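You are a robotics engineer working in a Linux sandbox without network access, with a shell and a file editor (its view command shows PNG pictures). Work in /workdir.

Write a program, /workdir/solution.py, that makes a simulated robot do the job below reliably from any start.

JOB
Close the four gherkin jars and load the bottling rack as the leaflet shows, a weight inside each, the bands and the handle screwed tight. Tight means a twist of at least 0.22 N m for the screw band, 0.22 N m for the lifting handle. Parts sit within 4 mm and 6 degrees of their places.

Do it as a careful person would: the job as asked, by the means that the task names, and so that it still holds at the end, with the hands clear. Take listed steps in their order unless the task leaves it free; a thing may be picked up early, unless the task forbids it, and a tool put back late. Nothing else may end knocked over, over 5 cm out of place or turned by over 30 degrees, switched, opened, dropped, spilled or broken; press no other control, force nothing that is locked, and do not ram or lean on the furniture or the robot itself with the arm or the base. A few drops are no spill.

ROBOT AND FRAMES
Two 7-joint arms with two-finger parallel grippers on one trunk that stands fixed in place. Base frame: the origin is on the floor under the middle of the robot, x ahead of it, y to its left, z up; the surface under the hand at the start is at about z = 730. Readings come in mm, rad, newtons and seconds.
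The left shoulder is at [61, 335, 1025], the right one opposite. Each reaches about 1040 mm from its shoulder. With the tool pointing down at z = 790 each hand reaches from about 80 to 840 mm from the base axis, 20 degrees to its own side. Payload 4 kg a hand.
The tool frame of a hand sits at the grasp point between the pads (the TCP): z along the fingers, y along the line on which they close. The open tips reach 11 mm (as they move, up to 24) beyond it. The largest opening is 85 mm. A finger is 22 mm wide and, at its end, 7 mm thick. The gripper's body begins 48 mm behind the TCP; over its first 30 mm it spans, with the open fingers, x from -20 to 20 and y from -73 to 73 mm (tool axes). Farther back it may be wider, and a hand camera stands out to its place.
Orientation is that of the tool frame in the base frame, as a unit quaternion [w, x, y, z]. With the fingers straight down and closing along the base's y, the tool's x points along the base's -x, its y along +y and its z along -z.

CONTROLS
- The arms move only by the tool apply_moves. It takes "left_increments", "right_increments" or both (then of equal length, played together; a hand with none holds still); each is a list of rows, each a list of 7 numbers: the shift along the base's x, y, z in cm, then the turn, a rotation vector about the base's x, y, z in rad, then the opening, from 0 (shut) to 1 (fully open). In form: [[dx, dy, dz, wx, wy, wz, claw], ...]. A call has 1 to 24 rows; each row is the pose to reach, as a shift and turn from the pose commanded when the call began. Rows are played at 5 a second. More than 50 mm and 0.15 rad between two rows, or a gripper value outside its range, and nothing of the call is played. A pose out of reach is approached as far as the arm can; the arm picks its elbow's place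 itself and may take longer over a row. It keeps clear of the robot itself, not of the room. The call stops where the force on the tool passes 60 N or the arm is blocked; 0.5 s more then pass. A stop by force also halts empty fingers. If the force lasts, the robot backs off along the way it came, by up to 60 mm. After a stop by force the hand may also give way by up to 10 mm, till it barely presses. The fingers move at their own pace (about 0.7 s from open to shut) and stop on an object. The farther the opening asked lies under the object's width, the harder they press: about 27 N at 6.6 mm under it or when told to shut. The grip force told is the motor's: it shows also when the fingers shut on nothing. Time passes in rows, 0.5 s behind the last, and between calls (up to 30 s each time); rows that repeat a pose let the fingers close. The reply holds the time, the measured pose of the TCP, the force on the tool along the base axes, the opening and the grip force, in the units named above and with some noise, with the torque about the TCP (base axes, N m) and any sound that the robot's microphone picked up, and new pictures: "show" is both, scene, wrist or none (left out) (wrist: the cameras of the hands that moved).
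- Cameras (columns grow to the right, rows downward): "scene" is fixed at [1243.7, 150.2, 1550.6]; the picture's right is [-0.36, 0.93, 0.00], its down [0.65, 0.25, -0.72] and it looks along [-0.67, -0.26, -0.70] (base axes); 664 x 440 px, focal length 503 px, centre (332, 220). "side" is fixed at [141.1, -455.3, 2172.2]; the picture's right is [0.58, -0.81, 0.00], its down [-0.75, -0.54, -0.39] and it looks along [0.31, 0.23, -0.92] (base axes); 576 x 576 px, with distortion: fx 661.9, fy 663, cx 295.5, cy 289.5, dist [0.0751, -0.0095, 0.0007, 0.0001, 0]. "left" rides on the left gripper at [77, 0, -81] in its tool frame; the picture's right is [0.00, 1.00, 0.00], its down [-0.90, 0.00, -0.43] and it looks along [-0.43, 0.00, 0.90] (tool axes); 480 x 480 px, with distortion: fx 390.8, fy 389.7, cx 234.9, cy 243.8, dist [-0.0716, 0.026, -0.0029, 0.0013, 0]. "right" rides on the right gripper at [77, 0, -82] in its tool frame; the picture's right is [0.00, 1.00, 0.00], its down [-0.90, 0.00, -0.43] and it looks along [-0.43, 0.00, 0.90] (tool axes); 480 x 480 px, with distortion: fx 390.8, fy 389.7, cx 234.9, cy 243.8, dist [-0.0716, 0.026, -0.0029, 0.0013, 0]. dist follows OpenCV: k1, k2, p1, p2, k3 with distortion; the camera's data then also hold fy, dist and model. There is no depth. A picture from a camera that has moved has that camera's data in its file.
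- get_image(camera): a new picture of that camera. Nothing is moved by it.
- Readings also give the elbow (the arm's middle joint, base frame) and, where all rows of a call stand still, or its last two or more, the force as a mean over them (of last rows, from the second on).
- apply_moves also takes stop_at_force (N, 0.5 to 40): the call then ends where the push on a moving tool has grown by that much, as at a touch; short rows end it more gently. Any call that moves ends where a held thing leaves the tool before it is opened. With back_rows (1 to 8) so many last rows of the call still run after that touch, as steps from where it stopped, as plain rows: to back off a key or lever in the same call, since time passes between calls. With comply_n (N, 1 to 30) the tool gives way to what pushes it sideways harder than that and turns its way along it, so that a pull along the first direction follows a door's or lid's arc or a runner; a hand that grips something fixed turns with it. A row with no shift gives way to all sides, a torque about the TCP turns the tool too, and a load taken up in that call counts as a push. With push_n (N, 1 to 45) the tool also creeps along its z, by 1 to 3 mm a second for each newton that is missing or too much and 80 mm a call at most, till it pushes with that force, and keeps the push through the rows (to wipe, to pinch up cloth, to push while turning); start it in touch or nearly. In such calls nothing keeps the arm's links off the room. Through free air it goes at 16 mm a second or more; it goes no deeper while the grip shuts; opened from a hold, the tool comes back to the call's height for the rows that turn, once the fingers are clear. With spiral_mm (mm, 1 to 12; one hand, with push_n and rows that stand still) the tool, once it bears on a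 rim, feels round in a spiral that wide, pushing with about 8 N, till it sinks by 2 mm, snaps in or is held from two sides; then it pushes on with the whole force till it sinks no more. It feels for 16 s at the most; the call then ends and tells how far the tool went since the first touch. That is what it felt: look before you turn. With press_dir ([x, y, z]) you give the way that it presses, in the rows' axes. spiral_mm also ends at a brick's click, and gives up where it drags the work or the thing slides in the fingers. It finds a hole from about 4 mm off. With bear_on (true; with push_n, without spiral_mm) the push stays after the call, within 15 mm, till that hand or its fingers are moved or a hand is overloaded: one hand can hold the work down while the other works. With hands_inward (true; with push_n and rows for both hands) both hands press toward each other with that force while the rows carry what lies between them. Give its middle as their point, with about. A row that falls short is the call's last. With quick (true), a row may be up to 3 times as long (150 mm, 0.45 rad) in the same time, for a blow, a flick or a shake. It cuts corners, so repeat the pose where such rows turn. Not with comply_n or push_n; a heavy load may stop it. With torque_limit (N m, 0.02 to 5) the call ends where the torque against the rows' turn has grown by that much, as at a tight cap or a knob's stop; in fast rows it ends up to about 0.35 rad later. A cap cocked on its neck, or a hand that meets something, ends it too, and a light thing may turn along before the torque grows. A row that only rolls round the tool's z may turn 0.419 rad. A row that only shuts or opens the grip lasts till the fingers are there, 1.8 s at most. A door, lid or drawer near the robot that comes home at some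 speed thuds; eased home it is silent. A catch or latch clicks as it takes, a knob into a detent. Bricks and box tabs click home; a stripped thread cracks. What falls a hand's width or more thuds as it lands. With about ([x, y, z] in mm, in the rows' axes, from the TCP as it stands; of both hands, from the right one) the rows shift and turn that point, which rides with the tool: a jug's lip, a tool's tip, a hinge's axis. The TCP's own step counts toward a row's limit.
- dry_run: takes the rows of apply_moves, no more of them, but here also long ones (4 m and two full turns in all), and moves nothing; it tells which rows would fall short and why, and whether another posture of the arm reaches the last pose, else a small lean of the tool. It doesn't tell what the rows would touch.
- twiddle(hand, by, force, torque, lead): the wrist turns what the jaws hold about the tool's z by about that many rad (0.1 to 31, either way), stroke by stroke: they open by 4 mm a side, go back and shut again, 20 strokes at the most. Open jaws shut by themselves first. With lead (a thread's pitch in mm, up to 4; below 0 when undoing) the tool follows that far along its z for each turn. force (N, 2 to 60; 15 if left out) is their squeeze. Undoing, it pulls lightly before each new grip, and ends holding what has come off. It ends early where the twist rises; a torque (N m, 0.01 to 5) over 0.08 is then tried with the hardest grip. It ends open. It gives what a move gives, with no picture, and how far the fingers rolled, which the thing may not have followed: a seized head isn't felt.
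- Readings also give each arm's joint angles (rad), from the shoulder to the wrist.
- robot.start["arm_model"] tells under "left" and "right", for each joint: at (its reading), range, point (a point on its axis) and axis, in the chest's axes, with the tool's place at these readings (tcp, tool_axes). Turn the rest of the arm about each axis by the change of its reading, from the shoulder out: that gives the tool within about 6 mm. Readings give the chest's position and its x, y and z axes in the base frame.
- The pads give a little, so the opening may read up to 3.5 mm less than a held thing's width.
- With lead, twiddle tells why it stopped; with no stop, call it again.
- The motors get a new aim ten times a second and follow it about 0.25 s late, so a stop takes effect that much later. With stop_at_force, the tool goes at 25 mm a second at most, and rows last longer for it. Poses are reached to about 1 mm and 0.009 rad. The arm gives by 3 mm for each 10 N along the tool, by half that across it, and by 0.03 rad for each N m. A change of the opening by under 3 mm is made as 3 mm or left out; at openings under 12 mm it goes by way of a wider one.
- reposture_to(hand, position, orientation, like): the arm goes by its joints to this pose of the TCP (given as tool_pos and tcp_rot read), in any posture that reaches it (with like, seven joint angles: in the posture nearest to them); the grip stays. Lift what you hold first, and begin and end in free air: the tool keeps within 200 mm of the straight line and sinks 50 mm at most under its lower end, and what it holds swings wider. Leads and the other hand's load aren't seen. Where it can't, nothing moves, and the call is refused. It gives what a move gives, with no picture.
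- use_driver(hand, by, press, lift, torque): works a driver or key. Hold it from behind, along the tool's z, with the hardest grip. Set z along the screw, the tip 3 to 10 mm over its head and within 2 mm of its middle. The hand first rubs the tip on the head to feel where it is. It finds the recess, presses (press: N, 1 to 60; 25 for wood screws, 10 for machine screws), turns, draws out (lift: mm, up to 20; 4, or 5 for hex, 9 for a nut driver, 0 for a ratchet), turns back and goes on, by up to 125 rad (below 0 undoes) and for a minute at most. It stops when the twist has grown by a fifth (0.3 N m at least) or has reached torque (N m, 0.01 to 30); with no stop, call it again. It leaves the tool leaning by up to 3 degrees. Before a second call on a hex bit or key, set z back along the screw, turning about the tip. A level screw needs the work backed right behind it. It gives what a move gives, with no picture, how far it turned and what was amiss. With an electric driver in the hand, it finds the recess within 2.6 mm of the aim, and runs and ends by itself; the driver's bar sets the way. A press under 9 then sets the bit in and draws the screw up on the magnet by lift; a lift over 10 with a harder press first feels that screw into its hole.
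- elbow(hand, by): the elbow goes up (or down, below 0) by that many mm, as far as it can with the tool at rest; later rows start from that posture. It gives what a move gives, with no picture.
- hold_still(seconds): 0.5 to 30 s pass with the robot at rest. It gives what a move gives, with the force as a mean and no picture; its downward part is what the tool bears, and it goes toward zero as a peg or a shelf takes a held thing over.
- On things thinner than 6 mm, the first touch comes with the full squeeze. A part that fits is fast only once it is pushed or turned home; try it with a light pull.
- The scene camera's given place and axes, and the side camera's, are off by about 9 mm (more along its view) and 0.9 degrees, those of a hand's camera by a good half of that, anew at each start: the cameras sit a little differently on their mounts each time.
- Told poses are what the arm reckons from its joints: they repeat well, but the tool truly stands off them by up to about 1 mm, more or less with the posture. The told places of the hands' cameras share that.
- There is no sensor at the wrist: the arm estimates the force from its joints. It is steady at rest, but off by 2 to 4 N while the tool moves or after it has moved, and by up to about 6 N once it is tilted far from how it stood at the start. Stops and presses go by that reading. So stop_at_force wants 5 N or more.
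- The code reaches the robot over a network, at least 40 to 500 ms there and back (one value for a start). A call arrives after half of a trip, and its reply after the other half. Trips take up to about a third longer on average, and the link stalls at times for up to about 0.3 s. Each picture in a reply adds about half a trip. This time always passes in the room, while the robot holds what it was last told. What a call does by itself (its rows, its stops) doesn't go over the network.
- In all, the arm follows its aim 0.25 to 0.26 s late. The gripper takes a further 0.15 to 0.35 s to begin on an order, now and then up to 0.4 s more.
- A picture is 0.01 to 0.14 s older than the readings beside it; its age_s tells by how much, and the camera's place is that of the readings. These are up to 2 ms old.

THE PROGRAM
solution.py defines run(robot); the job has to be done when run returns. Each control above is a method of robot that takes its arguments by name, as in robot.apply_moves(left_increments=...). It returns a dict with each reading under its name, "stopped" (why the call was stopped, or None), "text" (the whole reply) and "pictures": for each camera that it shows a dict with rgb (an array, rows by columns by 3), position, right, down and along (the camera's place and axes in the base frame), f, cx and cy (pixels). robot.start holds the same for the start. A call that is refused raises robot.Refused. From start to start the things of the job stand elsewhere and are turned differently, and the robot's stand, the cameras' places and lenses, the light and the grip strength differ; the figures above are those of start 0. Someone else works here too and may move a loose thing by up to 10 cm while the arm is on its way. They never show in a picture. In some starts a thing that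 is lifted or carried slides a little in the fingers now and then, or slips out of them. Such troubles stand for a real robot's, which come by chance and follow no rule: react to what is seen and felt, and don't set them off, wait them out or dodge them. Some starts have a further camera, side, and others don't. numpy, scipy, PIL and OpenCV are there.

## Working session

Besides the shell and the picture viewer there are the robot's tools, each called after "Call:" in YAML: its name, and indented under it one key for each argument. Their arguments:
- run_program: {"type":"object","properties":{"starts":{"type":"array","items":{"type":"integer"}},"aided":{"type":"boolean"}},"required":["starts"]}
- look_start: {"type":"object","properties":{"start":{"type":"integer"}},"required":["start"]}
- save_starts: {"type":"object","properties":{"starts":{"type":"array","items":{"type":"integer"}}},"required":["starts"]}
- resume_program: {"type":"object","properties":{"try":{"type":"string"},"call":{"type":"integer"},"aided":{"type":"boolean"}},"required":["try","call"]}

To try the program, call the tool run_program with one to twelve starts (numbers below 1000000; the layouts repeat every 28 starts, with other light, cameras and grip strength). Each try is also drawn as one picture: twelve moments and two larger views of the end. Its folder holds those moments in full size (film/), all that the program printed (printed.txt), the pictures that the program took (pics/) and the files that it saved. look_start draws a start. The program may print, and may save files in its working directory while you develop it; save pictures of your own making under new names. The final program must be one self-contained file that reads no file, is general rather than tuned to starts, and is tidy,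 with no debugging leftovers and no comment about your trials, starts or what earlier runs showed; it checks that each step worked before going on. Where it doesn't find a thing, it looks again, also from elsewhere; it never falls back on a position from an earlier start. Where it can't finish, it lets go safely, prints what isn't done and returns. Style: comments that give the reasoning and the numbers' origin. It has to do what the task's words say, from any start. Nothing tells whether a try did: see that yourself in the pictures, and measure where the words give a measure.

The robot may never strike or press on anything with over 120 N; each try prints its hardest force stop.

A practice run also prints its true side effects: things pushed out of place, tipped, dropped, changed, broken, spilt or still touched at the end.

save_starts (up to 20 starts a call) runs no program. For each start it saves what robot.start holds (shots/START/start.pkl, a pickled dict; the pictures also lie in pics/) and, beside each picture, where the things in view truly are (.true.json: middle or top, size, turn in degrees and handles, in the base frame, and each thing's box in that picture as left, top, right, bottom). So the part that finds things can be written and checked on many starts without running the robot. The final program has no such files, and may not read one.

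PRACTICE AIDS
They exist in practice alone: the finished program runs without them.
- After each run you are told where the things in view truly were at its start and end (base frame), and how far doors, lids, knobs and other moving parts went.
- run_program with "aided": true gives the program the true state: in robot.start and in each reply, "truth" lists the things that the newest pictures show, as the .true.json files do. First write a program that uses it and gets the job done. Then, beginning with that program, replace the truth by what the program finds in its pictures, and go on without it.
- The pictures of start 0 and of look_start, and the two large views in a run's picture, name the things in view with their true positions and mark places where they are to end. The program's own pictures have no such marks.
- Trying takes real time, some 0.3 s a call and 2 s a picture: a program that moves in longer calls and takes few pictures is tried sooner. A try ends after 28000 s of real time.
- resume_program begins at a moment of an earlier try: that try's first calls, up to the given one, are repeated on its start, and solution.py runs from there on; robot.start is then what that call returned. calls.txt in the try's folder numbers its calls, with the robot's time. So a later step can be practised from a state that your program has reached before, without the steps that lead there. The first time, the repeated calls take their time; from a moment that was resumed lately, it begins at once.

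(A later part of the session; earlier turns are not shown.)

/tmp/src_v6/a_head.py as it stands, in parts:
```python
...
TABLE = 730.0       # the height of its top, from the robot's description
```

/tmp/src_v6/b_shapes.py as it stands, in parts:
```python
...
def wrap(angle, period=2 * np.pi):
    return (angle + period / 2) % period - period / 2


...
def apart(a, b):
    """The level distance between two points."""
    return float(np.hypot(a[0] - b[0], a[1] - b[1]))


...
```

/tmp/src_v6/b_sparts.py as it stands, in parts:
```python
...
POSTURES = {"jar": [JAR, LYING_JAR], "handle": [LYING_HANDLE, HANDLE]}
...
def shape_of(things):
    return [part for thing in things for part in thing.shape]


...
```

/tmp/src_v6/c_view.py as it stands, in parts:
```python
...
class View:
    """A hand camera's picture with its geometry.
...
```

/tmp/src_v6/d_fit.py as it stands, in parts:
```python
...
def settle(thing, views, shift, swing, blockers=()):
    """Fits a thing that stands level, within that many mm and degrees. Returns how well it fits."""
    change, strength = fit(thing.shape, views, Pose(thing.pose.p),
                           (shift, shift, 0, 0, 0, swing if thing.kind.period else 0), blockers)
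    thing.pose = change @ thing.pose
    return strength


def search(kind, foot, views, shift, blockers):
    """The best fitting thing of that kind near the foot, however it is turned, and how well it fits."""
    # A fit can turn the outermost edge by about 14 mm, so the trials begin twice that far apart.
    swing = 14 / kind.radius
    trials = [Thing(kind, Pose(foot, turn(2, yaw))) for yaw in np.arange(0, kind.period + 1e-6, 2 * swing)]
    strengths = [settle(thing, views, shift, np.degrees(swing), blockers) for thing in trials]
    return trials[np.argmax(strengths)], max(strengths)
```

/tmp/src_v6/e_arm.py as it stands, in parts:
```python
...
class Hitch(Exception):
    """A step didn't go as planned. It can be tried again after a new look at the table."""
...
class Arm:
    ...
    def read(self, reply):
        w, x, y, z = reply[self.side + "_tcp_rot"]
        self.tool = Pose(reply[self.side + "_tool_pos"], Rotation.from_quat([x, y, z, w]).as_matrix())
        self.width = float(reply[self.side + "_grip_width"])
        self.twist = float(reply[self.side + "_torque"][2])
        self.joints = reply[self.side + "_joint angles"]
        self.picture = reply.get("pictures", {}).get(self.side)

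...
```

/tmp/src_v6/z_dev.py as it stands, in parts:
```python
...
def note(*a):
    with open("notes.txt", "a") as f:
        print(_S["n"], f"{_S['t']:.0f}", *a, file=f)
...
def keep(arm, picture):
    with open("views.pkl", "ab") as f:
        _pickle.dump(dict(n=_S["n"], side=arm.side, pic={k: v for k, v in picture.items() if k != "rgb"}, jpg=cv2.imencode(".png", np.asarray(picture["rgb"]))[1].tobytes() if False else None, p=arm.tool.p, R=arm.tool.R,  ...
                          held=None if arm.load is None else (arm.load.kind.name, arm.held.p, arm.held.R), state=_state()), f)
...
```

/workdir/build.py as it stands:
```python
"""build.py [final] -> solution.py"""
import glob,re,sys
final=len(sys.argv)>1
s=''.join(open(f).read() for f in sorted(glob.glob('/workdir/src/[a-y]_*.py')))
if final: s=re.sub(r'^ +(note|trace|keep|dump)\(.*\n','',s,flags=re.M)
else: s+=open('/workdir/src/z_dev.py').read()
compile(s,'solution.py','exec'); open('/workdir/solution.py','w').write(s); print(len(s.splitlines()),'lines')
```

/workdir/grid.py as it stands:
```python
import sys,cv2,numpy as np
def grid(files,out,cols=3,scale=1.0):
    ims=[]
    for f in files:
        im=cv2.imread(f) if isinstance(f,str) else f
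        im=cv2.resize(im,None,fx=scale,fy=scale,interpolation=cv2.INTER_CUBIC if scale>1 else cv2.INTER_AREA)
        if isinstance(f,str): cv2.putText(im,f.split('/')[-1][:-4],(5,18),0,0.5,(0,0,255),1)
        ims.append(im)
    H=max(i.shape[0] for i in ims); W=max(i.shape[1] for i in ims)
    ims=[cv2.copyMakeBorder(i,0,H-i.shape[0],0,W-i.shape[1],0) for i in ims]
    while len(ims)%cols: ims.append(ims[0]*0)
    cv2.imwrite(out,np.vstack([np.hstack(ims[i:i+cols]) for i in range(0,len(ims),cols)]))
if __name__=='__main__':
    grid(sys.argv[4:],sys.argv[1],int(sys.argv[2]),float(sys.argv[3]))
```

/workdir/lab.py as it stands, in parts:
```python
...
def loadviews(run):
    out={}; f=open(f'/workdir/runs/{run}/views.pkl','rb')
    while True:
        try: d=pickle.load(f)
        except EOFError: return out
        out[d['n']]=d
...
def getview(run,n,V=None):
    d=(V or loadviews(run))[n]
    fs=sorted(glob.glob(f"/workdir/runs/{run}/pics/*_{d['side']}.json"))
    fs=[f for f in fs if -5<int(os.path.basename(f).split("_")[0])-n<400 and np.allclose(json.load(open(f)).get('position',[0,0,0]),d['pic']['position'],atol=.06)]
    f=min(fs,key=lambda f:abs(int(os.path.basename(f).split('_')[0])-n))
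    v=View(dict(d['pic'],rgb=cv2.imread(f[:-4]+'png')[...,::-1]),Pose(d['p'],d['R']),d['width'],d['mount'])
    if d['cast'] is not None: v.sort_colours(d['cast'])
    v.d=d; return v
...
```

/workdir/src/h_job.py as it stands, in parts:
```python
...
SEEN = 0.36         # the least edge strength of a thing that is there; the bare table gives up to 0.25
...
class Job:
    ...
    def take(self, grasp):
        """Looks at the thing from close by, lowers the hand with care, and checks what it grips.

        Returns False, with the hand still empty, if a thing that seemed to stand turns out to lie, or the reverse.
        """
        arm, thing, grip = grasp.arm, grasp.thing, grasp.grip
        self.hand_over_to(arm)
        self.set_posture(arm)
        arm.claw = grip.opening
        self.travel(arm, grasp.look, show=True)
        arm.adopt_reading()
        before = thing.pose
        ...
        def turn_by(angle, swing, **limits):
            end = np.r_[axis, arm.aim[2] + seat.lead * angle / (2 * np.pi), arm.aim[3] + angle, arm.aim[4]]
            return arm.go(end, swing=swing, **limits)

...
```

```bash
cd /workdir; sed -n 1460,1735p solution.py
```

```text
        scene, foot = self.scene, self.target(place, seat.lowest)
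        hand, inward = hand_points(seat.release), bearing(scene.rack.pose.p - foot)
        obstacles = around(foot, scene.obstacles(arm, arm.load))
        middle = arm.mid_roll(foot)

        def merit(yaw):
            aim = aim_to_hold(arm.held, foot, yaw)
            # A band's strokes lie about the line to the post, and all of them have to be within the wrist's range.
            strokes = yaw + wrap(inward - yaw, np.pi) if seat.kind is BAND else middle
            beyond = not arm.reaches(aim) or abs(strokes - middle) > 1.65
            return (3 * clearance(aim, hand, obstacles, ample=6) - 100 * beyond
                    - 4 * np.cos(yaw - inward) * any(place) - abs(yaw - middle) - abs(yaw - arm.aim[3]))

        return max((self.square_turn(arm, middle + by) for by in np.linspace(-1.95, 1.95, 27)), key=merit)

    def insert(self, arm, seat, place):
        """Holds the part over its place, measures both in one picture, and lowers it in."""
        yaw = self.choose_turn(arm, seat, place)

        def aim(height):
            return aim_to_hold(arm.held, self.target(place, height), yaw)

        self.travel(arm, aim(seat.entry + HOVER), show=True)
        for _ in range(3):
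            arm.adopt_reading()
            view = arm.view()
            self.fit_assembly(view, 5, 3, self.fit_load(arm, view))
            yaw = self.square_turn(arm, yaw)
            above, bottom = aim(seat.entry + 8), aim(seat.lowest - seat.press)
            arm.play([*line(arm.aim, above), above, *line(above, bottom, 4)], stop_at_force=TOUCH)
            self.check_hold(arm)
            proud = (arm.tool @ arm.held).p[2] - TABLE - seat.lowest
            # A part that stops short has landed on a rim; one that finds no hold has gone past its seat.
            if -2.5 < proud < max((seat.entry - seat.lowest) / 2, 2.5):
                return
            arm.go(aim(seat.entry + HOVER), step=10, rest=2, show=True)
        raise Hitch(f"the {seat.kind.name} doesn't go in")

    def screw(self, arm, seat):
        """Turns the part clockwise, stroke by stroke, until it takes well over the twist that is asked for."""
        scene, banding = self.scene, seat.kind is BAND
        middle, sweep = arm.mid_roll(arm.aim), QUARTER
        if banding:
            # The fingers have to keep 27 degrees off the post.
            middle, sweep = arm.aim[3] + wrap(bearing(scene.rack.pose.p - arm.tool.p) - arm.aim[3], np.pi), 1.1
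        axis = arm.aim[:2].copy()
        needed = 2 * np.pi * (seat.lowest - seat.final) / seat.lead
        idle, resisted = [0.0], False

        def twist():
            """Over what is read while the part turns freely; at rest that is good to 0.15 N m."""
            return arm.twist - np.median(idle)

        def turn_by(angle, swing, **limits):
            end = np.r_[axis, arm.aim[2] + seat.lead * angle / (2 * np.pi), arm.aim[3] + angle, arm.aim[4]]
            return arm.go(end, swing=swing, **limits)

        def regrip(yaw):
            arm.set_claw(seat.release)
            arm.go(np.r_[axis, arm.aim[2], yaw, 0])
            arm.set_claw(0)
            if abs(arm.width - seat.kind.grip.width) > 3.5:
                raise Hitch(f"the {seat.kind.name} has come off its thread")

        def tighten():
            """Builds the twist up in small steps, so as not to strip the thread. Tells whether it is tight."""
            for again in range(4):
                # On the corners of a band's twelve flats the fingers slip at about 0.35 N m,
                # so each new grip lies a quarter of a flat further on.
                if banding and (again or arm.aim[3] < middle - sweep + 0.15):
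                    regrip(middle + wrap(arm.aim[3] - 0.13 - middle, np.pi / 6))
                twists = [0.0]
                for _ in range(10):
                    turn_by(-0.025, 0.1)
                    twists.append(twist())
                    if twists[-1] > 0.6 or min(twists[-2:]) > 0.42:
                        return True
                if max(twists) < TIGHT:
                    return False
            return True

        while scene.turned < needed + 2 * np.pi:
            if arm.aim[3] < middle - sweep + 0.02:
                regrip(arm.aim[3] + 2 * sweep)
            start = arm.aim[3]
            # The joints' own friction reads as up to 0.3 N m, so the limit has to lie above that.
            stopped = turn_by(middle - sweep - start, 0.132, torque_limit=0.45)
            scene.turned += start - arm.aim[3]
            if not stopped and scene.turned < needed:
                idle.append(arm.twist)
            elif (stopped or twist() > 0.3) and tighten():
                if scene.turned < needed * 0.6:
                    raise Hitch(f"the {seat.kind.name} jams on its thread")
                print(f"The {seat.kind.name} is tight after {scene.turned / (2 * np.pi):.1f} turns: {twist():.2f} N m.")
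                if banding:
                    # The jar has turned along to the end of its 8 degrees of play; this squares it again.
                    arm.go(arm.aim + [0, 0, 0, np.radians(9.5), 0], swing=0.05)
                return
            resisted |= stopped
        # Only a part that met no resistance is surely off its thread, and may be lifted and set on anew.
        scene.turned = needed * resisted
        raise Hitch(f"the {seat.kind.name} doesn't get tight")

    def load(self, grasps, seat):
        """Takes a thing by the best of the grasps, and puts it into the nearest open place."""
        grasp = max(grasps, key=lambda grasp: grasp.merit + 3 * (grasp.arm is self.busy))
        scene, arm, thing = self.scene, grasp.arm, grasp.thing
        place = min(scene.places_for(arm, seat), key=lambda place: apart(self.target(place, 0), thing.pose.p))
        if not self.take(grasp):
            return
        scene.doubted = seat, place
        if not scene.turned:
            self.insert(arm, seat, place)
        scene.loose.remove(thing)
        arm.load = None
        if seat.lead:
            self.screw(arm, seat)
            scene.count_in(thing, place)
        thing.pose = Pose.level(self.target(place, 0), (arm.tool if seat.lead else scene.rack.pose).yaw,
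                                TABLE + seat.final)
        view = self.release(arm, seat.release, thing.top - arm.aim[2] + 65)
        if seat.lead:
            self.fit_assembly(view, 3, 2)
        else:
            self.confirm(thing, place, view)

    def confirm(self, thing, place, view):
        """Counts the thing as loaded if the picture shows it in its place."""
        scene = self.scene
        self.fit_assembly(view, 3, 2, thing.shape)
        # A jar has 1.5 mm of play each way, and may shift as it is filled.
        stack = [thing, *(other for (_, at), other in scene.loaded.items() if at == place)]
        rest = shape_of(other for other in scene.assembly if other not in stack)
        change, _ = fit(shape_of(stack), [view], Pose(thing.pose.p), (3, 3, 0, 0, 0, 0), rest)
        for other in stack * any(place):
            other.pose = change @ other.pose
        swing = 4 * bool(thing.kind.period)
        _, strength = fit(thing.shape, [view], Pose(thing.pose.p), (1.5, 1.5, 0, 0, 0, swing), rest)
        # Edges of glass, and behind it, are faint. But gherkins make half of a jar's middle green or more, against
        # a fifth at most in an empty pocket; and a weight on them is both lighter and less green than they are.
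        inside = thing.pose(np.vstack([cylinder_points(0, 0, radius, [thing.kind.patch[2]]) for radius in (4, 8, 13)]))
        view.sort_colours(self.busy.cast)
        green = view.share("green", inside)
        if thing.kind is JAR:
            there = strength > SEEN and green > 0.35
        elif thing.kind is WEIGHT:
            there = view.lightness(inside) - green / 2 > -0.05
        else:
            there = strength > SEATED
        if not there:
            raise Hitch(f"the {thing.kind.name} isn't seen in its place")
        scene.count_in(thing, place)

    def inspect(self, seat, place):
        """A part that went missing on its way to a place may have dropped in. This looks there from close by."""
        scene = self.scene
        arm = next((arm for arm in (self.busy, *self.arms) if place in scene.places_for(arm, seat)), self.busy)
        height = max(seat.lowest - seat.lead * scene.turned / (2 * np.pi), seat.final) if seat.lead else seat.final
        thing = Thing(seat.kind, Pose.level(self.target(place, 0), scene.rack.pose.yaw, TABLE + height))
        self.hand_over_to(arm)
        arm.claw = seat.kind.grip.opening
        # Each try looks from another side.
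        yaw = arm.mid_roll(thing.pose.p) + 0.8 * wrap(scene.setbacks - 1, 3)
        self.travel(arm, np.r_[thing.pose.p[:2], max(thing.top + 65, TABLE + 170), yaw, 0], show=True)
        view = arm.view()
        if seat.kind in (JAR, WEIGHT, LID):
            return self.confirm(thing, place, view)
        # The others still have to be turned, so they are taken up again from there.
        self.fit_assembly(view, 5, 3, thing.shape)
        thing, strength = search(seat.kind, self.target(place, height), [view], 5, shape_of(scene.assembly))
        grasps = scene.loading_grasps([thing], seat)
        if strength < SEATED or not grasps:
            raise Hitch(f"the {thing.kind.name} isn't seen in its place")
        scene.loose.append(thing)
        self.load(grasps, seat)

    # ------------------------------------------------------------ the whole

    def advance(self):
        """Makes one move toward filling the first open seat."""
        scene = self.scene
        if self.stale:
            self.survey()
        if scene.doubted:
            return self.inspect(*scene.doubted)
        seat = scene.open_seats()[0]
        # Beyond 635 mm from a shoulder, that hand can't come straight down onto the far pockets.
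        if scene.span_to(scene.rack.pose.p) > 635:
            goal = scene.place_for_rack()
            if scene.span_to(goal) < scene.span_to(scene.rack.pose.p) - 15:
                return self.bring_rack_nearer(goal)
        things = [thing for thing in scene.loose if thing.kind.name == seat.kind.name]
        if not things:
            raise Hitch(f"no {seat.kind.name} is found")
        for thing in things:
            if thing.kind.standing:
                return self.stand_up(thing)
        arms = [arm for arm in self.arms if scene.places_for(arm, seat)]
        if not arms:
            raise Hitch("neither hand reaches the rack")
        grasps = scene.loading_grasps(things, seat)
        if grasps:
            return self.load(grasps, seat)
        self.shift(things, lambda moved, thing: scene.can_take(moved, thing, arms))

    @staticmethod
    def fit_hang(arm):
        """Measures how far a jar has swung that hangs by its neck."""
        view, neck = arm.view(), Pose([0, 0, -JAR.other_grip.height])
        pinch = Pose(arm.tool([0, 0, tip_reach(arm.width) - 8]), turn(2, arm.tool.yaw))
        best = SEEN
        for tilt, yaw in itertools.product(range(-60, 61, 15), (0, 30, 60)):
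            start = pinch @ Pose(R=turn(1, np.radians(tilt)) @ turn(2, np.radians(yaw))) @ neck
            change, strength = fit(placed(JAR.shape, start), [view], pinch, (10, 0, 12, 0, 9, 0))
            # Seen from its mouth, a jar shows few of its faint edges, so a swing has to fit plainly better.
            strength -= 0.09 * (abs(tilt) > 15)
            if strength > best:
                best, arm.held = strength, arm.tool.inverse() @ change @ start

    def put_back(self):
        """Sets what is still held down on the nearest free spot, allowing for it to have slid as far as it can."""
        arm = self.busy
        if arm.load:
            kind = arm.load.kind
            if arm.grip is JAR.other_grip:
                self.fit_hang(arm)
            aim = self.scene.free_spot(arm, arm.aim, arm.load, kind, arm.held, arm.grip.opening, lambda _: True)
            if aim is None:
                raise Hitch(f"there is no room for the {kind.name}")
            self.travel(arm, raised(aim, arm.grip.hold + 15), sag=arm.grip.hold)
            self.set_down(arm, aim)

    def withdraw(self):
        """Opens the hand and lifts it clear. What it still holds is first lowered until it rests on something."""
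        arm = self.busy
        if arm.load:
            arm.go(raised(arm.aim, TABLE - (arm.tool @ arm.held).p[2]), step=6, stop_at_force=TOUCH)
        arm.load = None
        arm.set_claw(min(max(arm.claw, arm.width + 8), 85))
        arm.adopt_reading()
        arm.go(raised(arm.aim, max(TABLE + 220 - arm.aim[2], 0)), step=20)

    def attempt(self, step):
        """Runs a step, and tells whether it went through. A ValueError comes of pictures that show too little."""
        try:
            step()
        except (Hitch, self.robot.Refused, ValueError) as hitch:
            print("Setback:", hitch)
            return False
        return True

    def work(self):
        """Goes on until the rack is full, or until five tries in a row have come to nothing."""
        scene = self.scene
        # The job has 18 parts; fetching some and clearing the way takes up to as many moves again.
        for _ in range(80):
            if scene.setbacks == 5 or not scene.open_seats():
                break
            if self.attempt(self.advance):
                scene.setbacks = 0
            else:
                self.attempt(self.put_back)
                self.attempt(self.withdraw)
                self.stale = True
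                scene.setbacks += 1
        self.attempt(lambda: self.park(self.busy))


def run(robot):
    job = Job(robot)
    job.work()
    left = [f"{len(job.scene.open_places(seat))} x {seat.kind.name}" for seat in job.scene.open_seats()]
    print("Not done: " + ", ".join(left) if left else "The rack is loaded, with the bands and the handle tight.")
```

```bash
cd /workdir; grep -n "view = View" -A3 src/e_arm.py; ls runs/027_start1029 | head -20; grep -n -B6 -A8 "didn't get hold" runs/027_start1029/printed.txt | cut -c1-220; sed -n 1,40p src/z_dev.py
```

```text
165:        view = View(picture, self.tool, self.width, self.mount)
166-        keep(self, picture)
167-        return view
calls.txt
film
film.png
notes.txt
pics
printed.txt
scene1.pkl
scene2.pkl
scene3.pkl
solution.py
trace.txt
views.pkl
1-Setback: the rack isn't where it was
2:Setback: the fingers didn't get hold of the jar
3-The band is tight after 1.6 turns: 0.81 N m.
4-The band is tight after 1.6 turns: 0.78 N m.
5-The band is tight after 1.6 turns: 0.77 N m.
6-The band is tight after 1.6 turns: 0.70 N m.
7-The handle is tight after 4.1 turns: 0.69 N m.
8-The rack is loaded, with the bands and the handle tight.


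import pickle as _pickle, time as _time
_S = {"n": 0, "t": 0.0, "t0": _time.time(), "k": 0}
def note(*a):
    with open("notes.txt", "a") as f:
        print(_S["n"], f"{_S['t']:.0f}", *a, file=f)
def trace(arm, reply, path, limits):
    _S["n"] += 1; _S["t"] = reply["time_s"]
    s = arm.side
    with open("trace.txt", "a") as f:
        print(_S["n"], f"{_S['t']:.1f}", s, len(path), "aim", np.round(path[-1], 2).tolist(), "err", (arm.tool.p - path[-1][:3]).round(1).tolist(),
              "rot", round(float(np.degrees(Rotation.from_matrix(arm.tool.R @ tool_pose(path[-1]).R.T).magnitude())), 1), "w", arm.width, "F", reply[s + "_wrist_force"], "T", arm.twist,
              "q", reply[s + "_joint angles"], "elbow", reply[s + "_elbow"], limits or "", "STOP " + str(reply["stopped"])[:110] if reply["stopped"] else "",
              [l[:120] for l in reply["text"].split("\n") if "sound" in l or "heard" in l or "short" in l], file=f)
def keep(arm, picture):
    with open("views.pkl", "ab") as f:
        _pickle.dump(dict(n=_S["n"], side=arm.side, pic={k: v for k, v in picture.items() if k != "rgb"}, jpg=cv2.imencode(".png", np.asarray(picture["rgb"]))[1].tobytes() if False else None, p=arm.tool.p, R=arm.tool.R, width=arm.width, mount=arm.mount, cast=arm.cast,
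                          held=None if arm.load is None else (arm.load.kind.name, arm.held.p, arm.held.R), state=_state()), f)
_JOB = []
def _state():
    if not _JOB or _JOB[0].scene.rack is None: return None
    sc = _JOB[0].scene
    names = {id(v): k for k, v in globals().items() if isinstance(v, Kind)}
    f = lambda t: (names[id(t.kind)], t.pose.p, t.pose.R)
    return dict(assembly=[f(t) for t in sc.assembly], loose=[f(t) for t in sc.loose])
def dump(job):
    _JOB[:] = [job]
    _S["k"] += 1
    _pickle.dump(dict(_state(), room=job.scene.room.astype(np.float16), walls=job.scene.walls), open(f"scene{_S['k']}.pkl", "wb"))
    note("scene", [(t.kind.name, *t.pose.p[:2].round().astype(int).tolist()) for t in [job.scene.rack] + job.scene.loose], "cpu", round(_time.process_time()))
```

```bash
cd /workdir; grep -n "tighten\|twists" -n src/h_job.py; grep -h -i "twist\|tight" runs/027_start10{17,14,20}/printed.txt | cut -c1-200 | head -70
```

```text
371:        def tighten():
378:                twists = [0.0]
381:                    twists.append(twist())
382:                    if twists[-1] > 0.6 or min(twists[-2:]) > 0.42:
383:                        note("tight", np.round(twists, 2), arm.width)
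385:                note("not tight", np.round(twists, 2), arm.width)
386:                if max(twists) < TIGHT:
400:            elif (stopped or twist() > 0.3) and tighten():
The band is tight after 1.5 turns: 0.73 N m.
The band is tight after 1.6 turns: 1.13 N m.
The band is tight after 1.5 turns: 1.30 N m.
The band is tight after 1.5 turns: 0.76 N m.
The handle is tight after 4.0 turns: 0.49 N m.
The rack is loaded, with the bands and the handle tight.
The band is tight after 1.6 turns: 0.66 N m.
The band is tight after 1.5 turns: 0.59 N m.
The band is tight after 1.5 turns: 0.64 N m.
The band is tight after 1.6 turns: 0.76 N m.
The handle is tight after 4.1 turns: 0.70 N m.
The rack is loaded, with the bands and the handle tight.
The band is tight after 1.6 turns: 0.75 N m.
The band is tight after 1.5 turns: 0.79 N m.
The band is tight after 1.5 turns: 0.79 N m.
The band is tight after 1.6 turns: 0.69 N m.
The handle is tight after 4.1 turns: 0.62 N m.
The rack is loaded, with the bands and the handle tight.
```

```bash
cd /workdir; sed -n 1,60p runs/027_start1029/notes.txt | cut -c1-260; grep -h "tight" runs/027_start1017/notes.txt | cut -c1-200; sed -n 112,124p runs/027_start1029/trace.txt | cut -c1-260; ls runs/027_start1029/pics | head -80
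```

```text
14 42 mount left [-1.14 -0.4   0.94  1.49  0.45  0.75] 0.2
24 73 mount right [-3.8   2.29 -0.43 -1.41  0.53  1.3 ] 0.2
24 73 find rack False [0.65, 0.23, 0.16, 0.15, 0.1]
24 73 find band False [0.69, 0.68, 0.65, 0.57, 0.25, 0.21, 0.18, 0.09]
24 73 find lid False [0.75, 0.71, 0.63, 0.62, 0.26, 0.22, 0.18, 0.16]
24 73 find weight False [0.65, 0.64, 0.62, 0.53, 0.25, 0.19, 0.15, 0.15]
24 73 find jar False [0.59, 0.58, 0.56, 0.54, 0.17, 0.16, 0.16, 0.16]
24 73 find ring False [0.7, 0.16, 0.11, 0.1, 0.09]
24 73 find handle True [0.63, 0.23, 0.21, 0.19, 0.17]
24 73 scene [('rack', 605, -150), ('band', 810, -84), ('band', 592, -339), ('band', 614, -473), ('band', 635, -692), ('lid', 754, 321), ('lid', 434, 234), ('lid', 527, 127), ('lid', 435, -68), ('weight', 535, 248), ('weight', 644, -10), ('weight', 727, 211), (
25 87 look lid right 0.79 [434.9 -68.1] [0.1 0.3] 0.0 lean 0 merit 9.0
31 99 down lid 0.8 [1. 0.] 0.0
32 104 look handle right 0.53 [ 424.5 -200. ] [0.3 0.6] 0.3 lean 0 merit 8.7
32 104 rival 0.4
38 115 down handle 0.54 [0.9 0. ] 0.2
38 115 elbow right -0.195 [ 0.  -0.4 -2.2]
39 120 look jar right 0.62 [521.2 -14.2] [-0.3  0.2] -2.2 lean 0 merit 8.3
39 120 rival 0.39
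45 133 down jar 0.62 [0.8 0.3] -0.9
46 136 look rack right 0.71 [ 604.7 -150.4] [-0.3 -0.8] -0.1 lean 0 merit 8.1
53 154 rack 0.73 [0.29 0.15] -0.1
54 156 look rack right 0.7 [ 541.9 -130.7] [-0.6 -0.3] 0.0 lean 0 merit 8.8
61 172 rack 0.74 [-0.15  0.15] -0.0
62 175 look jar right 0.64 [580.6  40.2] [-0.2 -0.1] 0.0 lean 0 merit 6.1
62 175 rival 0.42
65 184 load jar 0.53 [ 0.5 -0.2  0. ] -0.0 slid 0.54 [ 0.1 -0.2  0.5] False
65 184 rack 0.2 [-3.14  4.58] -1.38
65 184 HITCH the rack isn't where it was 
69 192 down jar 0.61 [1.  0.3] -0.3
86 240 find rack False [0.62, 0.21, 0.14, 0.11, 0.06]
86 240 find band False [0.69, 0.68, 0.63, 0.6, 0.27, 0.26, 0.24, 0.11]
86 240 find lid False [0.76, 0.71, 0.71, 0.66, 0.37, 0.24, 0.24, 0.21]
86 240 find weight False [0.68, 0.66, 0.66, 0.56, 0.22, 0.22, 0.18, 0.17]
86 240 find jar False [0.59, 0.56, 0.5, 0.47, 0.17, 0.16, 0.15, 0.13]
86 240 find ring False [0.66, 0.15, 0.13]
86 240 find handle True [0.69, 0.26, 0.24, 0.23, 0.22]
86 240 scene [('rack', 531, -145), ('band', 810, -85), ('band', 592, -340), ('band', 613, -473), ('band', 635, -692), ('lid', 754, 321), ('lid', 433, 234), ('lid', 420, 139), ('lid', 527, 127), ('weight', 728, 212), ('weight', 644, -11), ('weight', 534, 248), 
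87 251 look jar right 0.65 [ 661.  -120.1] [ 0.2 -0.5] 1.1 lean 0 merit 9.8
87 251 rival 0.48
93 264 down jar 0.65 [0.7 0.7] 1.1
94 267 look rack right 0.72 [ 530.4 -145.6] [-0.5 -0.4] -0.2 lean 0 merit 8.9
101 284 rack 0.72 [0.88 0.58] -0.0
102 288 look jar right 0.64 [ 700.5 -179. ] [-0.2  0.3] -1.2 lean 0 merit 6.9
102 288 rival 0.41
105 300 load jar 0.56 [-0.6  0.4  0. ] 0.0 slid 0.56 [-1.2  0.1  1.3] False
105 300 rack 0.66 [0.31 0.94] 0.12
106 303 insert jar (47, -47) try 0 proud 0.2
108 307 rack 0.74 [0.12 0.12] -0.0
108 307 green 0.87
108 307 placed jar 0.55 [0.43 0.3 ] in rack [ 47.3 -46.8] light -0.66
110 314 look jar left 0.63 [634.8 285.2] [0.3 0.9] 1.1 lean 0 merit 7.9
110 314 rival 0.45
113 326 load jar 0.56 [-0.6 -0.9  0. ] 0.0 slid 0.56 [-0.4 -0.9 -0.2] False
113 326 rack 0.59 [-0.94 -0.94] 0.09
114 329 insert jar (47, 47) try 0 proud -0.1
116 332 rack 0.62 [ 0.75 -0.38] -0.08
116 332 green 0.83
116 332 placed jar 0.61 [ 0.42 -0.18] in rack [46.6 47.3] light -0.6
118 339 look jar left 0.58 [689.1 119.5] [-3.4 -4.2] -9.5 lean 0 merit 5.9
118 339 rival 0.4
208 587 tight [ 0.   -0.16 -0.02  0.1   0.2   0.39  0.56  0.73] 53.3
238 667 tight [ 0.   -0.02  0.05  0.49  1.13] 53.3
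272 750 tight [0.   0.01 0.08 0.02 0.5  1.3 ] 53.3
306 829 tight [ 0.   -0.03  0.11  0.13  0.12  0.51  0.39  0.26  0.44  0.76] 53.6
370 1033 tight [0.   0.42 0.49] 59.9
112 320.8 left 2 aim [634.82, 285.2, 790.72, 3.27, 0.0] err [0.3, 0.4, 0.1] rot 0.3 w 52.1 F [-1.9, -0.9, -0.7] T 0.27 q [0.234, 0.897, 0.3, 1.342, -0.288, 0.944, 0.009] elbow [382.1, 258.9, 1285.9]   []
113 325.6 left 21 aim [540.0, -53.82, 837.3, 1.53, 0.0] err [0.4, -0.5, -0.7] rot 0.1 w 52.1 F [-1.4, -1.2, -3.7] T 0.2 q [0.623, 0.916, -0.106, 1.107, 0.091, 1.124, 0.885] elbow [334.1, 139.9, 1282.0]   []
114 328.7 left 11 aim [538.11, -54.07, 793.8, 1.53, 0.0] err [0.7, -0.3, 3.9] rot 0.2 w 52.1 F [-1.2, -1.1, 2.0] T 0.11 q [0.625, 0.96, -0.105, 1.15, 0.098, 1.035, 0.876] elbow [341.9, 133.0, 1266.9] {'stop_at_force': 8.0}  []
115 330.5 left 2 aim [538.11, -54.07, 793.8, 1.53, 0.0] err [0.5, -0.1, 4.0] rot 0.1 w 60.5 F [-2.2, -0.4, 0.0] T 0.12 q [0.623, 0.96, -0.106, 1.148, 0.098, 1.038, 0.878] elbow [343.0, 133.0, 1266.1]   []
116 332.5 left 7 aim [538.6, -54.2, 896.0, 1.53, 0.0] err [-0.9, 0.8, -3.4] rot 0.1 w 60.5 F [-0.3, -1.0, 1.1] T -0.07 q [0.62, 0.853, -0.12, 1.049, 0.093, 1.244, 0.883] elbow [321.0, 150.9, 1302.2]   []
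117 338.0 left 24 aim [686.22, 116.1, 856.9, 3.47, 0.0] err [0.1, -0.3, -0.6] rot 0.1 w 70.3 F [-1.8, -1.3, -1.4] T 0.02 q [0.426, 1.023, 0.291, 0.815, -0.257, 1.332, -0.538] elbow [390.0, 185.9, 1242.1]   []
118 339.4 left 4 aim [692.41, 123.73, 885.72, 3.55, 0.0] err [0.2, 0.1, 0.1] rot 0.5 w 70.3 F [-2.3, -2.2, 0.2] T 0.06 q [0.41, 1.014, 0.307, 0.74, -0.264, 1.419, -0.607] elbow [390.9, 192.1, 1246.2]   []
119 344.5 left 9 aim [689.05, 119.55, 790.72, 3.39, 0.0] err [0.1, -0.1, -0.4] rot 0.4 w 70.3 F [-1.7, -0.9, 0.5] T 0.28 q [0.426, 1.091, 0.291, 0.888, -0.281, 1.189, -0.433] elbow [403.1, 181.0, 1217.0] {'stop_at_force': 8.0}  []
120 346.6 left 2 aim [689.05, 119.55, 790.72, 3.39, 0.0] err [0.1, 0.2, -0.0] rot 0.4 w 58.4 F [-1.1, 0.1, 0.7] T 0.28 q [0.426, 1.091, 0.291, 0.888, -0.281, 1.19, -0.433] elbow [403.1, 179.9, 1218.1]   []
121 348.0 left 2 aim [689.05, 119.55, 790.72, 3.39, 0.0] err [0.1, 0.1, -0.0] rot 0.4 w 66.8 F [-1.1, 0.2, 0.7] T 0.29 q [0.426, 1.091, 0.291, 0.888, -0.281, 1.19, -0.433] elbow [403.1, 179.9, 1218.1]   []
122 350.2 left 8 aim [689.2, 119.6, 950.0, 3.39, 0.0] err [0.1, 0.0, -0.9] rot 0.6 w 66.8 F [-2.7, -2.4, -1.6] T 0.28 q [0.405, 0.984, 0.302, 0.593, -0.243, 1.588, -0.487] elbow [386.2, 196.9, 1256.0]   []
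123 354.4 left 16 aim [510.0, 450.0, 970.0, 3.39, 0.0] err [0.1, 0.1, 0.2] rot 0.4 w 85.0 F [-3.3, -1.5, -1.0] T 0.13 q [-0.023, 0.443, 0.354, 1.56, -0.157, 1.164, 0.157] elbow [242.0, 340.1, 1404.0]   []
124 356.4 left 7 aim [530.0, 265.0, 1050.0, 2.69, 0.0] err [0.1, -0.3, -0.2] rot 0.2 w 85.0 F [-0.7, -1.3, -1.2] T 0.17 q [0.223, 0.398, 0.134, 1.346, -0.052, 1.398, 0.358] elbow [220.9, 299.0, 1411.9]   []
000_left.json
000_left.png
000_right.json
000_right.png
000_scene.json
000_scene.png
000_side.json
000_side.png
007_left.json
007_left.png
008_left.json
008_left.png
010_left.json
010_left.png
011_left.json
011_left.png
013_left.json
013_left.png
014_left.json
014_left.png
015_left.json
015_left.png
017_left.json
017_left.png
018_left.json
018_left.png
021_right.json
021_right.png
023_right.json
023_right.png
024_right.json
024_right.png
026_right.json
026_right.png
027_right.json
027_right.png
029_right.json
029_right.png
030_right.json
030_right.png
031_right.json
031_right.png
033_right.json
033_right.png
036_right.json
036_right.png
045_right.json
045_right.png
046_right.json
046_right.png
054_right.json
054_right.png
057_right.json
057_right.png
065_right.json
065_right.png
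066_right.json
066_right.png
075_right.json
075_right.png
076_right.json
076_right.png
085_right.json
085_right.png
086_right.json
086_right.png
090_right.json
090_right.png
095_right.json
095_right.png
099_left.json
099_left.png
101_left.json
101_left.png
102_left.json
102_left.png
103_left.json
103_left.png
104_left.json
104_left.png
```

```bash
cd /workdir; sed -n 60,80p runs/027_start1029/notes.txt | cut -c1-420; grep "scene" runs/027_start1029/notes.txt | grep -o "('jar'[^)]*)" | tr '\n' ' '; echo; grep -n "339\.\|346\." runs/027_start1029/calls.txt | cut -c1-150; ls runs/027_start1029/pics/*.png | sed -n 42,66p | xargs -n1 basename | tr '\n' ' '
```

```text
118 339 rival 0.4
120 347 HITCH the fingers didn't get hold of the jar 
137 394 find rack False [0.62, 0.22, 0.19, 0.1, 0.09]
137 394 find band False [0.72, 0.67, 0.64, 0.55, 0.23, 0.23, 0.23, 0.21]
137 394 find lid False [0.71, 0.7, 0.68, 0.66, 0.31, 0.28, 0.27, 0.24]
137 394 find weight False [0.67, 0.67, 0.66, 0.55, 0.29, 0.21, 0.17, 0.17]
137 394 find jar False [0.57, 0.56, 0.18, 0.17, 0.14, 0.14]
137 394 find ring False [0.64, 0.12, 0.12, 0.11]
137 394 find handle True [0.69, 0.24, 0.21, 0.18, 0.18]
137 394 scene [('rack', 491, -100), ('band', 810, -85), ('band', 592, -339), ('band', 614, -474), ('band', 635, -693), ('lid', 754, 322), ('lid', 433, 234), ('lid', 421, 139), ('lid', 527, 127), ('weight', 727, 212), ('weight', 534, 248), ('weight', 644, -11), ('weight', 426, 47), ('jar', 689, 120), ('jar', 763, 29), ('ring', 450, -422), ('handle', 440, -281)] cpu 33
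137 394 elbow left 0.216 [ 0.  -0.3 -0.1]
138 407 look jar left 0.62 [689.3 119.3] [ 0.2 -0.7] -1.1 lean 0 merit 7.6
138 407 rival 0.42
141 419 load jar 0.51 [ 0.1 -0.1  0. ] 0.0 slid 0.51 [ 0.1 -0.1  0. ] False
141 419 rack 0.68 [-0.36  0.62] 0.22
142 422 insert jar (-47, 47) try 0 proud 0.0
144 425 rack 0.69 [-0.13 -0.37] -0.17
144 425 green 0.7
144 425 placed jar 0.54 [ 0.09 -0.43] in rack [-46.9  46.8] light -0.31
145 429 look jar left 0.65 [761.8  28.1] [-0.7 -1. ] 8.6 lean 12 merit 6.2
145 429 rival 0.41
('jar', 635, 285) ('jar', 762, 28) ('jar', 688, 122) ('jar', 521, -14) ('jar', 661, -120) ('jar', 762, 29) ('jar', 692, 124) ('jar', 635, 284) ('jar', 689, 120) ('jar', 763, 29) 
119:119 339.4 s apply_moves
121:121 346.6 s apply_moves
108_right.png 109_right.png 111_right.png 112_right.png 113_right.png 114_right.png 117_right.png 124_right.png 125_right.png 133_right.png 134_right.png 138_right.png 142_right.png 144_left.png 148_left.png 151_left.png 154_left.png 160_left.png 162_left.png 163_left.png 164_left.png 165_left.png 166_left.png 168_right.png 170_right.png 
```

```bash
cd /workdir; python3 - <<'E'
from PIL import Image
ims=[Image.open(f'runs/027_start1029/pics/{n}.png') for n in ('154_left','160_left')]
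import glob
print(sorted(glob.glob('runs/027_start1029/pics/1[6-9]*png')))
W=Image.new('RGB',(960,480))
for i,m in enumerate(ims): W.paste(m,(480*i,0))
W.save('/tmp/g.png')
E
```

```text
['runs/027_start1029/pics/160_left.png', 'runs/027_start1029/pics/162_left.png', 'runs/027_start1029/pics/163_left.png', 'runs/027_start1029/pics/164_left.png', 'runs/027_start1029/pics/165_left.png', 'runs/027_start1029/pics/166_left.png', 'runs/027_start1029/pics/168_right.png', 'runs/027_start1029/pics/170_right.png', 'runs/027_start1029/pics/171_right.png', 'runs/027_start1029/pics/172_right.png', 'runs/027_start1029/pics/173_right.png', 'runs/027_start1029/pics/174_right.png', 'runs/027_start1029/pics/178_left.png', 'runs/027_start1029/pics/181_left.png', 'runs/027_start1029/pics/184_left.png', 'runs/027_start1029/pics/186_left.png', 'runs/027_start1029/pics/192_left.png', 'runs/027_start1029/pics/193_left.png', 'runs/027_start1029/pics/197_left.png']
```

View /tmp/g.png

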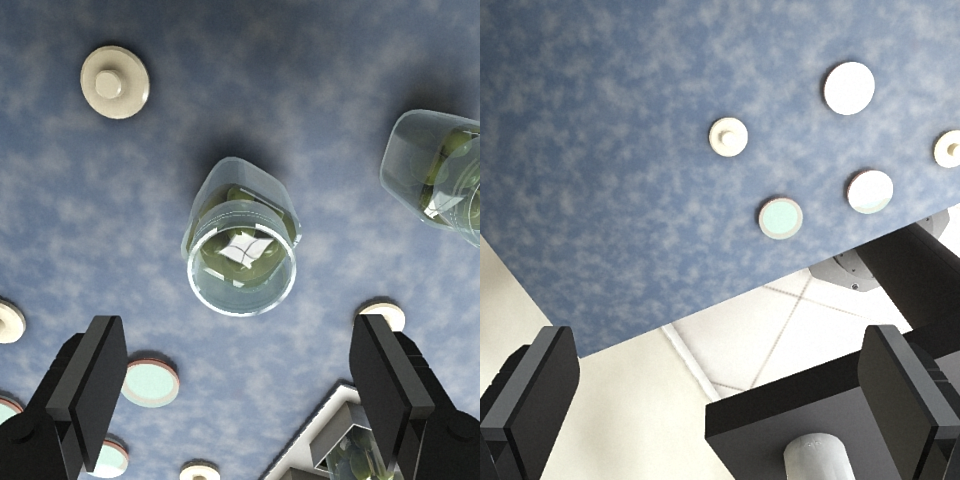

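```bash
cd /workdir; cat t/ev_lying.py; echo ------; cat t/sv.py; echo -----; grep -n "rival" -B8 -A8 src/h_job.py | sed -n 1,50p; nproc
```

```text
from lab import *
import re
ns['note']=lambda *a: print('   ',*a) if a[1]=='jar' else None
for run,lo,hi,cnt in (('021_start106',106,123,3),('021_start106',160,177,3),('021_start108',42,57,3),('021_start108',74,90,3)):
    V=loadviews(run); vs=[getview(run,n,V) for n in V if lo<n<=hi]
    st=V[max(n for n in V if n<=hi+2)]['state']; t0=time.time()
    others=[mkthing(e) for e in st['assembly'][:1]+st['loose'] if e[0] in('RACK','BAND','LID','WEIGHT')]
    f=Survey(vs).find([JAR,LYING_JAR],cnt,others)
    print(run,len(vs),[(bool(t.kind.standing),*t.pose.p[:2].round().tolist(),round(np.degrees(t.pose.yaw))) for t in f],'%.0fs'%(time.time()-t0))
print('close')
ims=[]
for run,n in (('021_start106',105),('021_start106',179),('021_start108',40)):
    v=getview(run,n); p=v.hit([240,220],TABLE+30)[0]; p[2]=TABLE
    st=v.d['state']; t=min((mkthing(e) for e in st['loose'] if e[0]=='JAR'),key=lambda t:apart(t.pose.p,v.tool.p))
    r=[search(k,np.r_[t.pose.p[:2],TABLE],[v],22,[]) for k in (JAR,LYING_JAR)]
    print(run,n,[(round(s,2),(x.pose.p-t.pose.p).round()) for x,s in r]); ims.append(overlay(v,[(r[1][0].shape,(0,0,255),[])],1))
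grid.grid(ims,'/tmp/g.png',3)
R=[]
for run in ('021_start35','021_start102','021_start103','021_start104','020_start25','020_start100'):
    V=loadviews(run)
    for l in open(f'runs/{run}/notes.txt'):
        w=l.split()
        if w[2]=='look' and w[3]=='jar':
            v=getview(run,int(w[0]),V); st=v.d['state']; xy=[float(x) for x in re.search(r'\[(.*?)\]',l)[1].split()]
            nb=shape_of(o for o in map(mkthing,st['loose']+st['assembly']) if 20<apart(o.pose.p,xy)<160)
            R.append((float(w[5]),round(float(search(LYING_JAR,np.r_[xy,TABLE],[v],22,nb)[1]),2)))
print(sorted(R,key=lambda r:r[0]-r[1])[:12])
------
from lab import *
def surveys(run):
    """yields (n, views, found-state) for each take_stock of a run"""
    V=loadviews(run); notes=[l.split() for l in open(f'runs/{run}/notes.txt')]
    mo={w[3]:np.array(' '.join(w[4:]).split(']')[0].strip('[').split(),float) for w in notes if w[2]=='mount'}
    last=0; used={int(w[0]) for w in notes if w[2] in('look','load','down','rack','placed')}
    for w in notes:
        if w[2:4]==['find','rack']:
            n=int(w[0]); ks=[k for k in V if last<k<=n and k not in used and (V[k]['p'][2]>1040 or V[k]['cast'] is None)]
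            yield n,(lambda ks=ks:mk(run,ks,V,mo))
        if w[2]=='scene': last=int(w[0])
_c={}
def mk(run,ks,V,mo):
    vs=[getview(run,k,V) for k in ks]
    for side in mo:
        mine=[v for v in vs if v.d['side']==side]
        if (run,side) not in _c: _c[run,side]=next((d['cast'] for d in V.values() if d['side']==side and d['cast'] is not None),None)
        c=_c[run,side] if _c[run,side] is not None else table_cast(mine)
        for v in mine: v.remount(mo[side]); v.mask_fingers(); v.sort_colours(c)
    return vs
-----
137-        before = thing.pose
138-        neighbours = shape_of(other for other in self.scene.others(thing) if apart(other.pose.p, before.p) < 160)
139-        view = arm.view()
140-        strength = settle(thing, [view], 9, np.degrees(8 / thing.kind.radius), neighbours)
141-        note("look", thing.kind.name, arm.side, round(strength, 2), thing.pose.p[:2].round(1), (thing.pose.p - before.p)[:2].round(1), round(np.degrees(wrap(thing.pose.yaw - before.yaw)), 1), "lean", round(np.degrees(grasp.lean)), "merit", round(grasp.merit, 1))
142-        for kind in POSTURES.get(thing.kind.name, []):
143-            if kind is thing.kind or self.scene.doubted:
144-                continue
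145:            rival, better = search(kind, before.p, [view], 22, neighbours)
146:            note("rival", round(better, 2))
147-            if better > max(strength + 0.02, 0.48):
148:                thing.kind, thing.pose = rival.kind, rival.pose
149-                return False
150-        if strength < SEEN:
151-            raise Hitch(f"the {thing.kind.name} is no longer where it was")
152-        if grip.flats:
153-            grasp.yaw += wrap(thing.pose.yaw - before.yaw)
154-        if arm.play([*line(arm.aim, grasp.look), *line(grasp.look, grasp.aim, 15)], stop_at_force=TOUCH):
155-            raise Hitch(f"the fingers met something on the way to the {thing.kind.name}")
156-        arm.set_claw(0)
2
```

```bash
cd /workdir; export PYTHONPATH=$PYTHONPATH:/workdir; python3 build.py; cat > t/ev_same.py <<'E'
from lab import *
import re,glob,os
R=[]
for path in sorted(glob.glob('runs/02[5-7]_start*')):
    run=os.path.basename(path)
    V=loadviews(run)
    for l in open(f'runs/{run}/notes.txt'):
        w=l.split()
        if w[2]=='look' and w[3] in('jar','handle'):
            v=getview(run,int(w[0]),V); st=v.d['state']; xy=[float(x) for x in re.search(r'\[(.*?)\]',l)[1].split()]
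            things=list(map(mkthing,st['loose']+st['assembly']))
            t=min(things,key=lambda o:apart(o.pose.p,xy))
            if t.kind.name!=w[3] or t.pose.p[2]>TABLE+3: continue
            nb=shape_of(o for o in things if o is not t and apart(o.pose.p,xy)<160)
            p0=t.pose.p.copy()
            s=settle(t,[v],9,np.degrees(8/t.kind.radius),nb)
            r,b=search(t.kind,p0,[v],22,nb)
            R.append((round(b-s,3),run,w[0],w[3],round(s,2),round(b,2),round(apart(r.pose.p,t.pose.p),1),round(np.degrees(wrap(r.pose.yaw-t.pose.yaw,t.kind.period)))))
R.sort(reverse=True)
print(len(R))
for r in R[:12]: print(r)
print('big turns'); 
for r in R:
    if abs(r[-1])>6: print(r)
E
time python3 t/ev_same.py 2>&1 | tail -40
```

```text
1786 lines
183
(np.float64(0.053), '027_start1029', '118', 'jar', np.float64(0.58), np.float64(0.63), 0.2, -20)
(np.float64(0.012), '026_start1009', '338', 'handle', np.float64(0.61), np.float64(0.63), 0.9, 0)
(np.float64(0.011), '027_start1025', '40', 'handle', np.float64(0.61), np.float64(0.62), 0.1, 0)
(np.float64(0.01), '025_start1023', '84', 'jar', np.float64(0.44), np.float64(0.45), 1.4, 15)
(np.float64(0.01), '025_start1016', '317', 'handle', np.float64(0.63), np.float64(0.64), 0.2, 0)
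(np.float64(0.008), '026_start1035', '302', 'handle', np.float64(0.61), np.float64(0.62), 0.3, 0)
(np.float64(0.008), '025_start1019', '302', 'handle', np.float64(0.66), np.float64(0.67), 0.1, 0)
(np.float64(0.008), '025_start1013', '305', 'handle', np.float64(0.54), np.float64(0.55), 0.1, 0)
(np.float64(0.008), '025_start1008', '298', 'handle', np.float64(0.66), np.float64(0.67), 0.2, 0)
(np.float64(0.007), '027_start1021', '64', 'jar', np.float64(0.62), np.float64(0.62), 0.3, 2)
(np.float64(0.006), '027_start1025', '319', 'handle', np.float64(0.67), np.float64(0.68), 0.1, 0)
(np.float64(0.006), '026_start1012', '310', 'handle', np.float64(0.66), np.float64(0.66), 0.1, 0)
big turns
(np.float64(0.053), '027_start1029', '118', 'jar', np.float64(0.58), np.float64(0.63), 0.2, -20)
(np.float64(0.01), '025_start1023', '84', 'jar', np.float64(0.44), np.float64(0.45), 1.4, 15)
(np.float64(-0.021), '027_start1017', '86', 'jar', np.float64(0.23), np.float64(0.21), 9.2, 10)
real	0m22.851s
user	0m44.577s
sys	0m0.263s
```

```bash
cd /workdir; export PYTHONPATH=$PYTHONPATH:/workdir; cp -r src /tmp/src_v6b; python3 - <<'E'
import re
p='src/h_job.py'; s=open(p).read()
old=s[s.index("        for kind in POSTURES.get(thing.kind.name, []):\n            if kind is thing.kind"):s.index("        if strength < SEEN:\n            raise Hitch(f\"the {thing.kind.name} is no longer")]
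new='''        rivals = [search(kind, before.p, [view], 22, neighbours) for kind in POSTURES.get(thing.kind.name, [])]
        rival, better = max(rivals, key=lambda found: found[1], default=(None, 0))
        note("rival", round(better, 2))
        if better > max(strength + 0.02, 0.48) and not self.scene.doubted:
            thing.kind, thing.pose = rival.kind, rival.pose
            return False
'''
s=s.replace(old,new)
s=s.replace("Returns False, with the hand still empty, if a thing that seemed to stand turns out to lie, or the reverse.",
            "Returns False, with the hand still empty, if the thing stands or lies otherwise than it seemed from afar.")
s=s.replace('''                for _ in range(10):
                    turn_by(-0.025, 0.1)
''','''                for _ in range(16):
                    # The arm gives 0.03 rad for each N m, so a step adds 0.5 N m at most, and half that near the end.
                    turn_by(-0.008 if twists[-1] > 0.3 else -0.016, 0.1)
''')
open(p,'w').write(s)
p='src/e_arm.py'; s=open(p).read()
s=s.replace('''        view = View(picture, self.tool, self.width, self.mount)
        keep(self, picture)
        return view
''','''        keep(self, picture)
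        return View(picture, self.tool, self.width, self.mount)
''')
open(p,'w').write(s)
E
diff -r /tmp/src_v6b src; python3 build.py final && python3 t/lint.py; python3 build.py; time python3 t/fake.py 1 2 2>&1 | tail
```

```text
diff -r /tmp/src_v6b/e_arm.py src/e_arm.py
165d164
<         view = View(picture, self.tool, self.width, self.mount)
167c166
<         return view
---
>         return View(picture, self.tool, self.width, self.mount)
diff -r /tmp/src_v6b/h_job.py src/h_job.py
129c129
<         Returns False, with the hand still empty, if a thing that seemed to stand turns out to lie, or the reverse.
---
>         Returns False, with the hand still empty, if the thing stands or lies otherwise than it seemed from afar.
142,149c142,147
<         for kind in POSTURES.get(thing.kind.name, []):
<             if kind is thing.kind or self.scene.doubted:
<                 continue
<             rival, better = search(kind, before.p, [view], 22, neighbours)
<             note("rival", round(better, 2))
<             if better > max(strength + 0.02, 0.48):
<                 thing.kind, thing.pose = rival.kind, rival.pose
<                 return False
---
>         rivals = [search(kind, before.p, [view], 22, neighbours) for kind in POSTURES.get(thing.kind.name, [])]
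>         rival, better = max(rivals, key=lambda found: found[1], default=(None, 0))
>         note("rival", round(better, 2))
>         if better > max(strength + 0.02, 0.48) and not self.scene.doubted:
>             thing.kind, thing.pose = rival.kind, rival.pose
>             return False
379,380c377,379
<                 for _ in range(10):
<                     turn_by(-0.025, 0.1)
---
>                 for _ in range(16):
>                     # The arm gives 0.03 rad for each N m, so a step adds 0.5 N m at most, and half that near the end.
>                     turn_by(-0.008 if twists[-1] > 0.3 else -0.016, 0.1)
1730 lines
1784 lines
The band is tight after 2.1 turns: 0.70 N m.
The band is tight after 2.3 turns: 0.70 N m.
The handle is tight after 4.7 turns: 0.70 N m.
1 ok 2s rows 3124 calls 373 [800. -82.] [570.   0.] jR0* hR0* jL0* RACKR24 RACKR12 RACKR12 RACKR0 jL24* wL35* hR0* hR50*
The band is tight after 2.2 turns: 0.70 N m.
The band is tight after 2.1 turns: 0.70 N m.
The band is tight after 2.3 turns: 0.70 N m.
The band is tight after 2.1 turns: 0.70 N m.
The handle is tight after 5.2 turns: 0.70 N m.
2 ok 2s rows 3048 calls 358 [660.  -1.] [560. -10.] bR0* RACKR12 RACKR0 wL35* lL35* bR24* hR0* hR50*
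real	0m4.962s
user	0m5.106s
sys	0m0.052s
```

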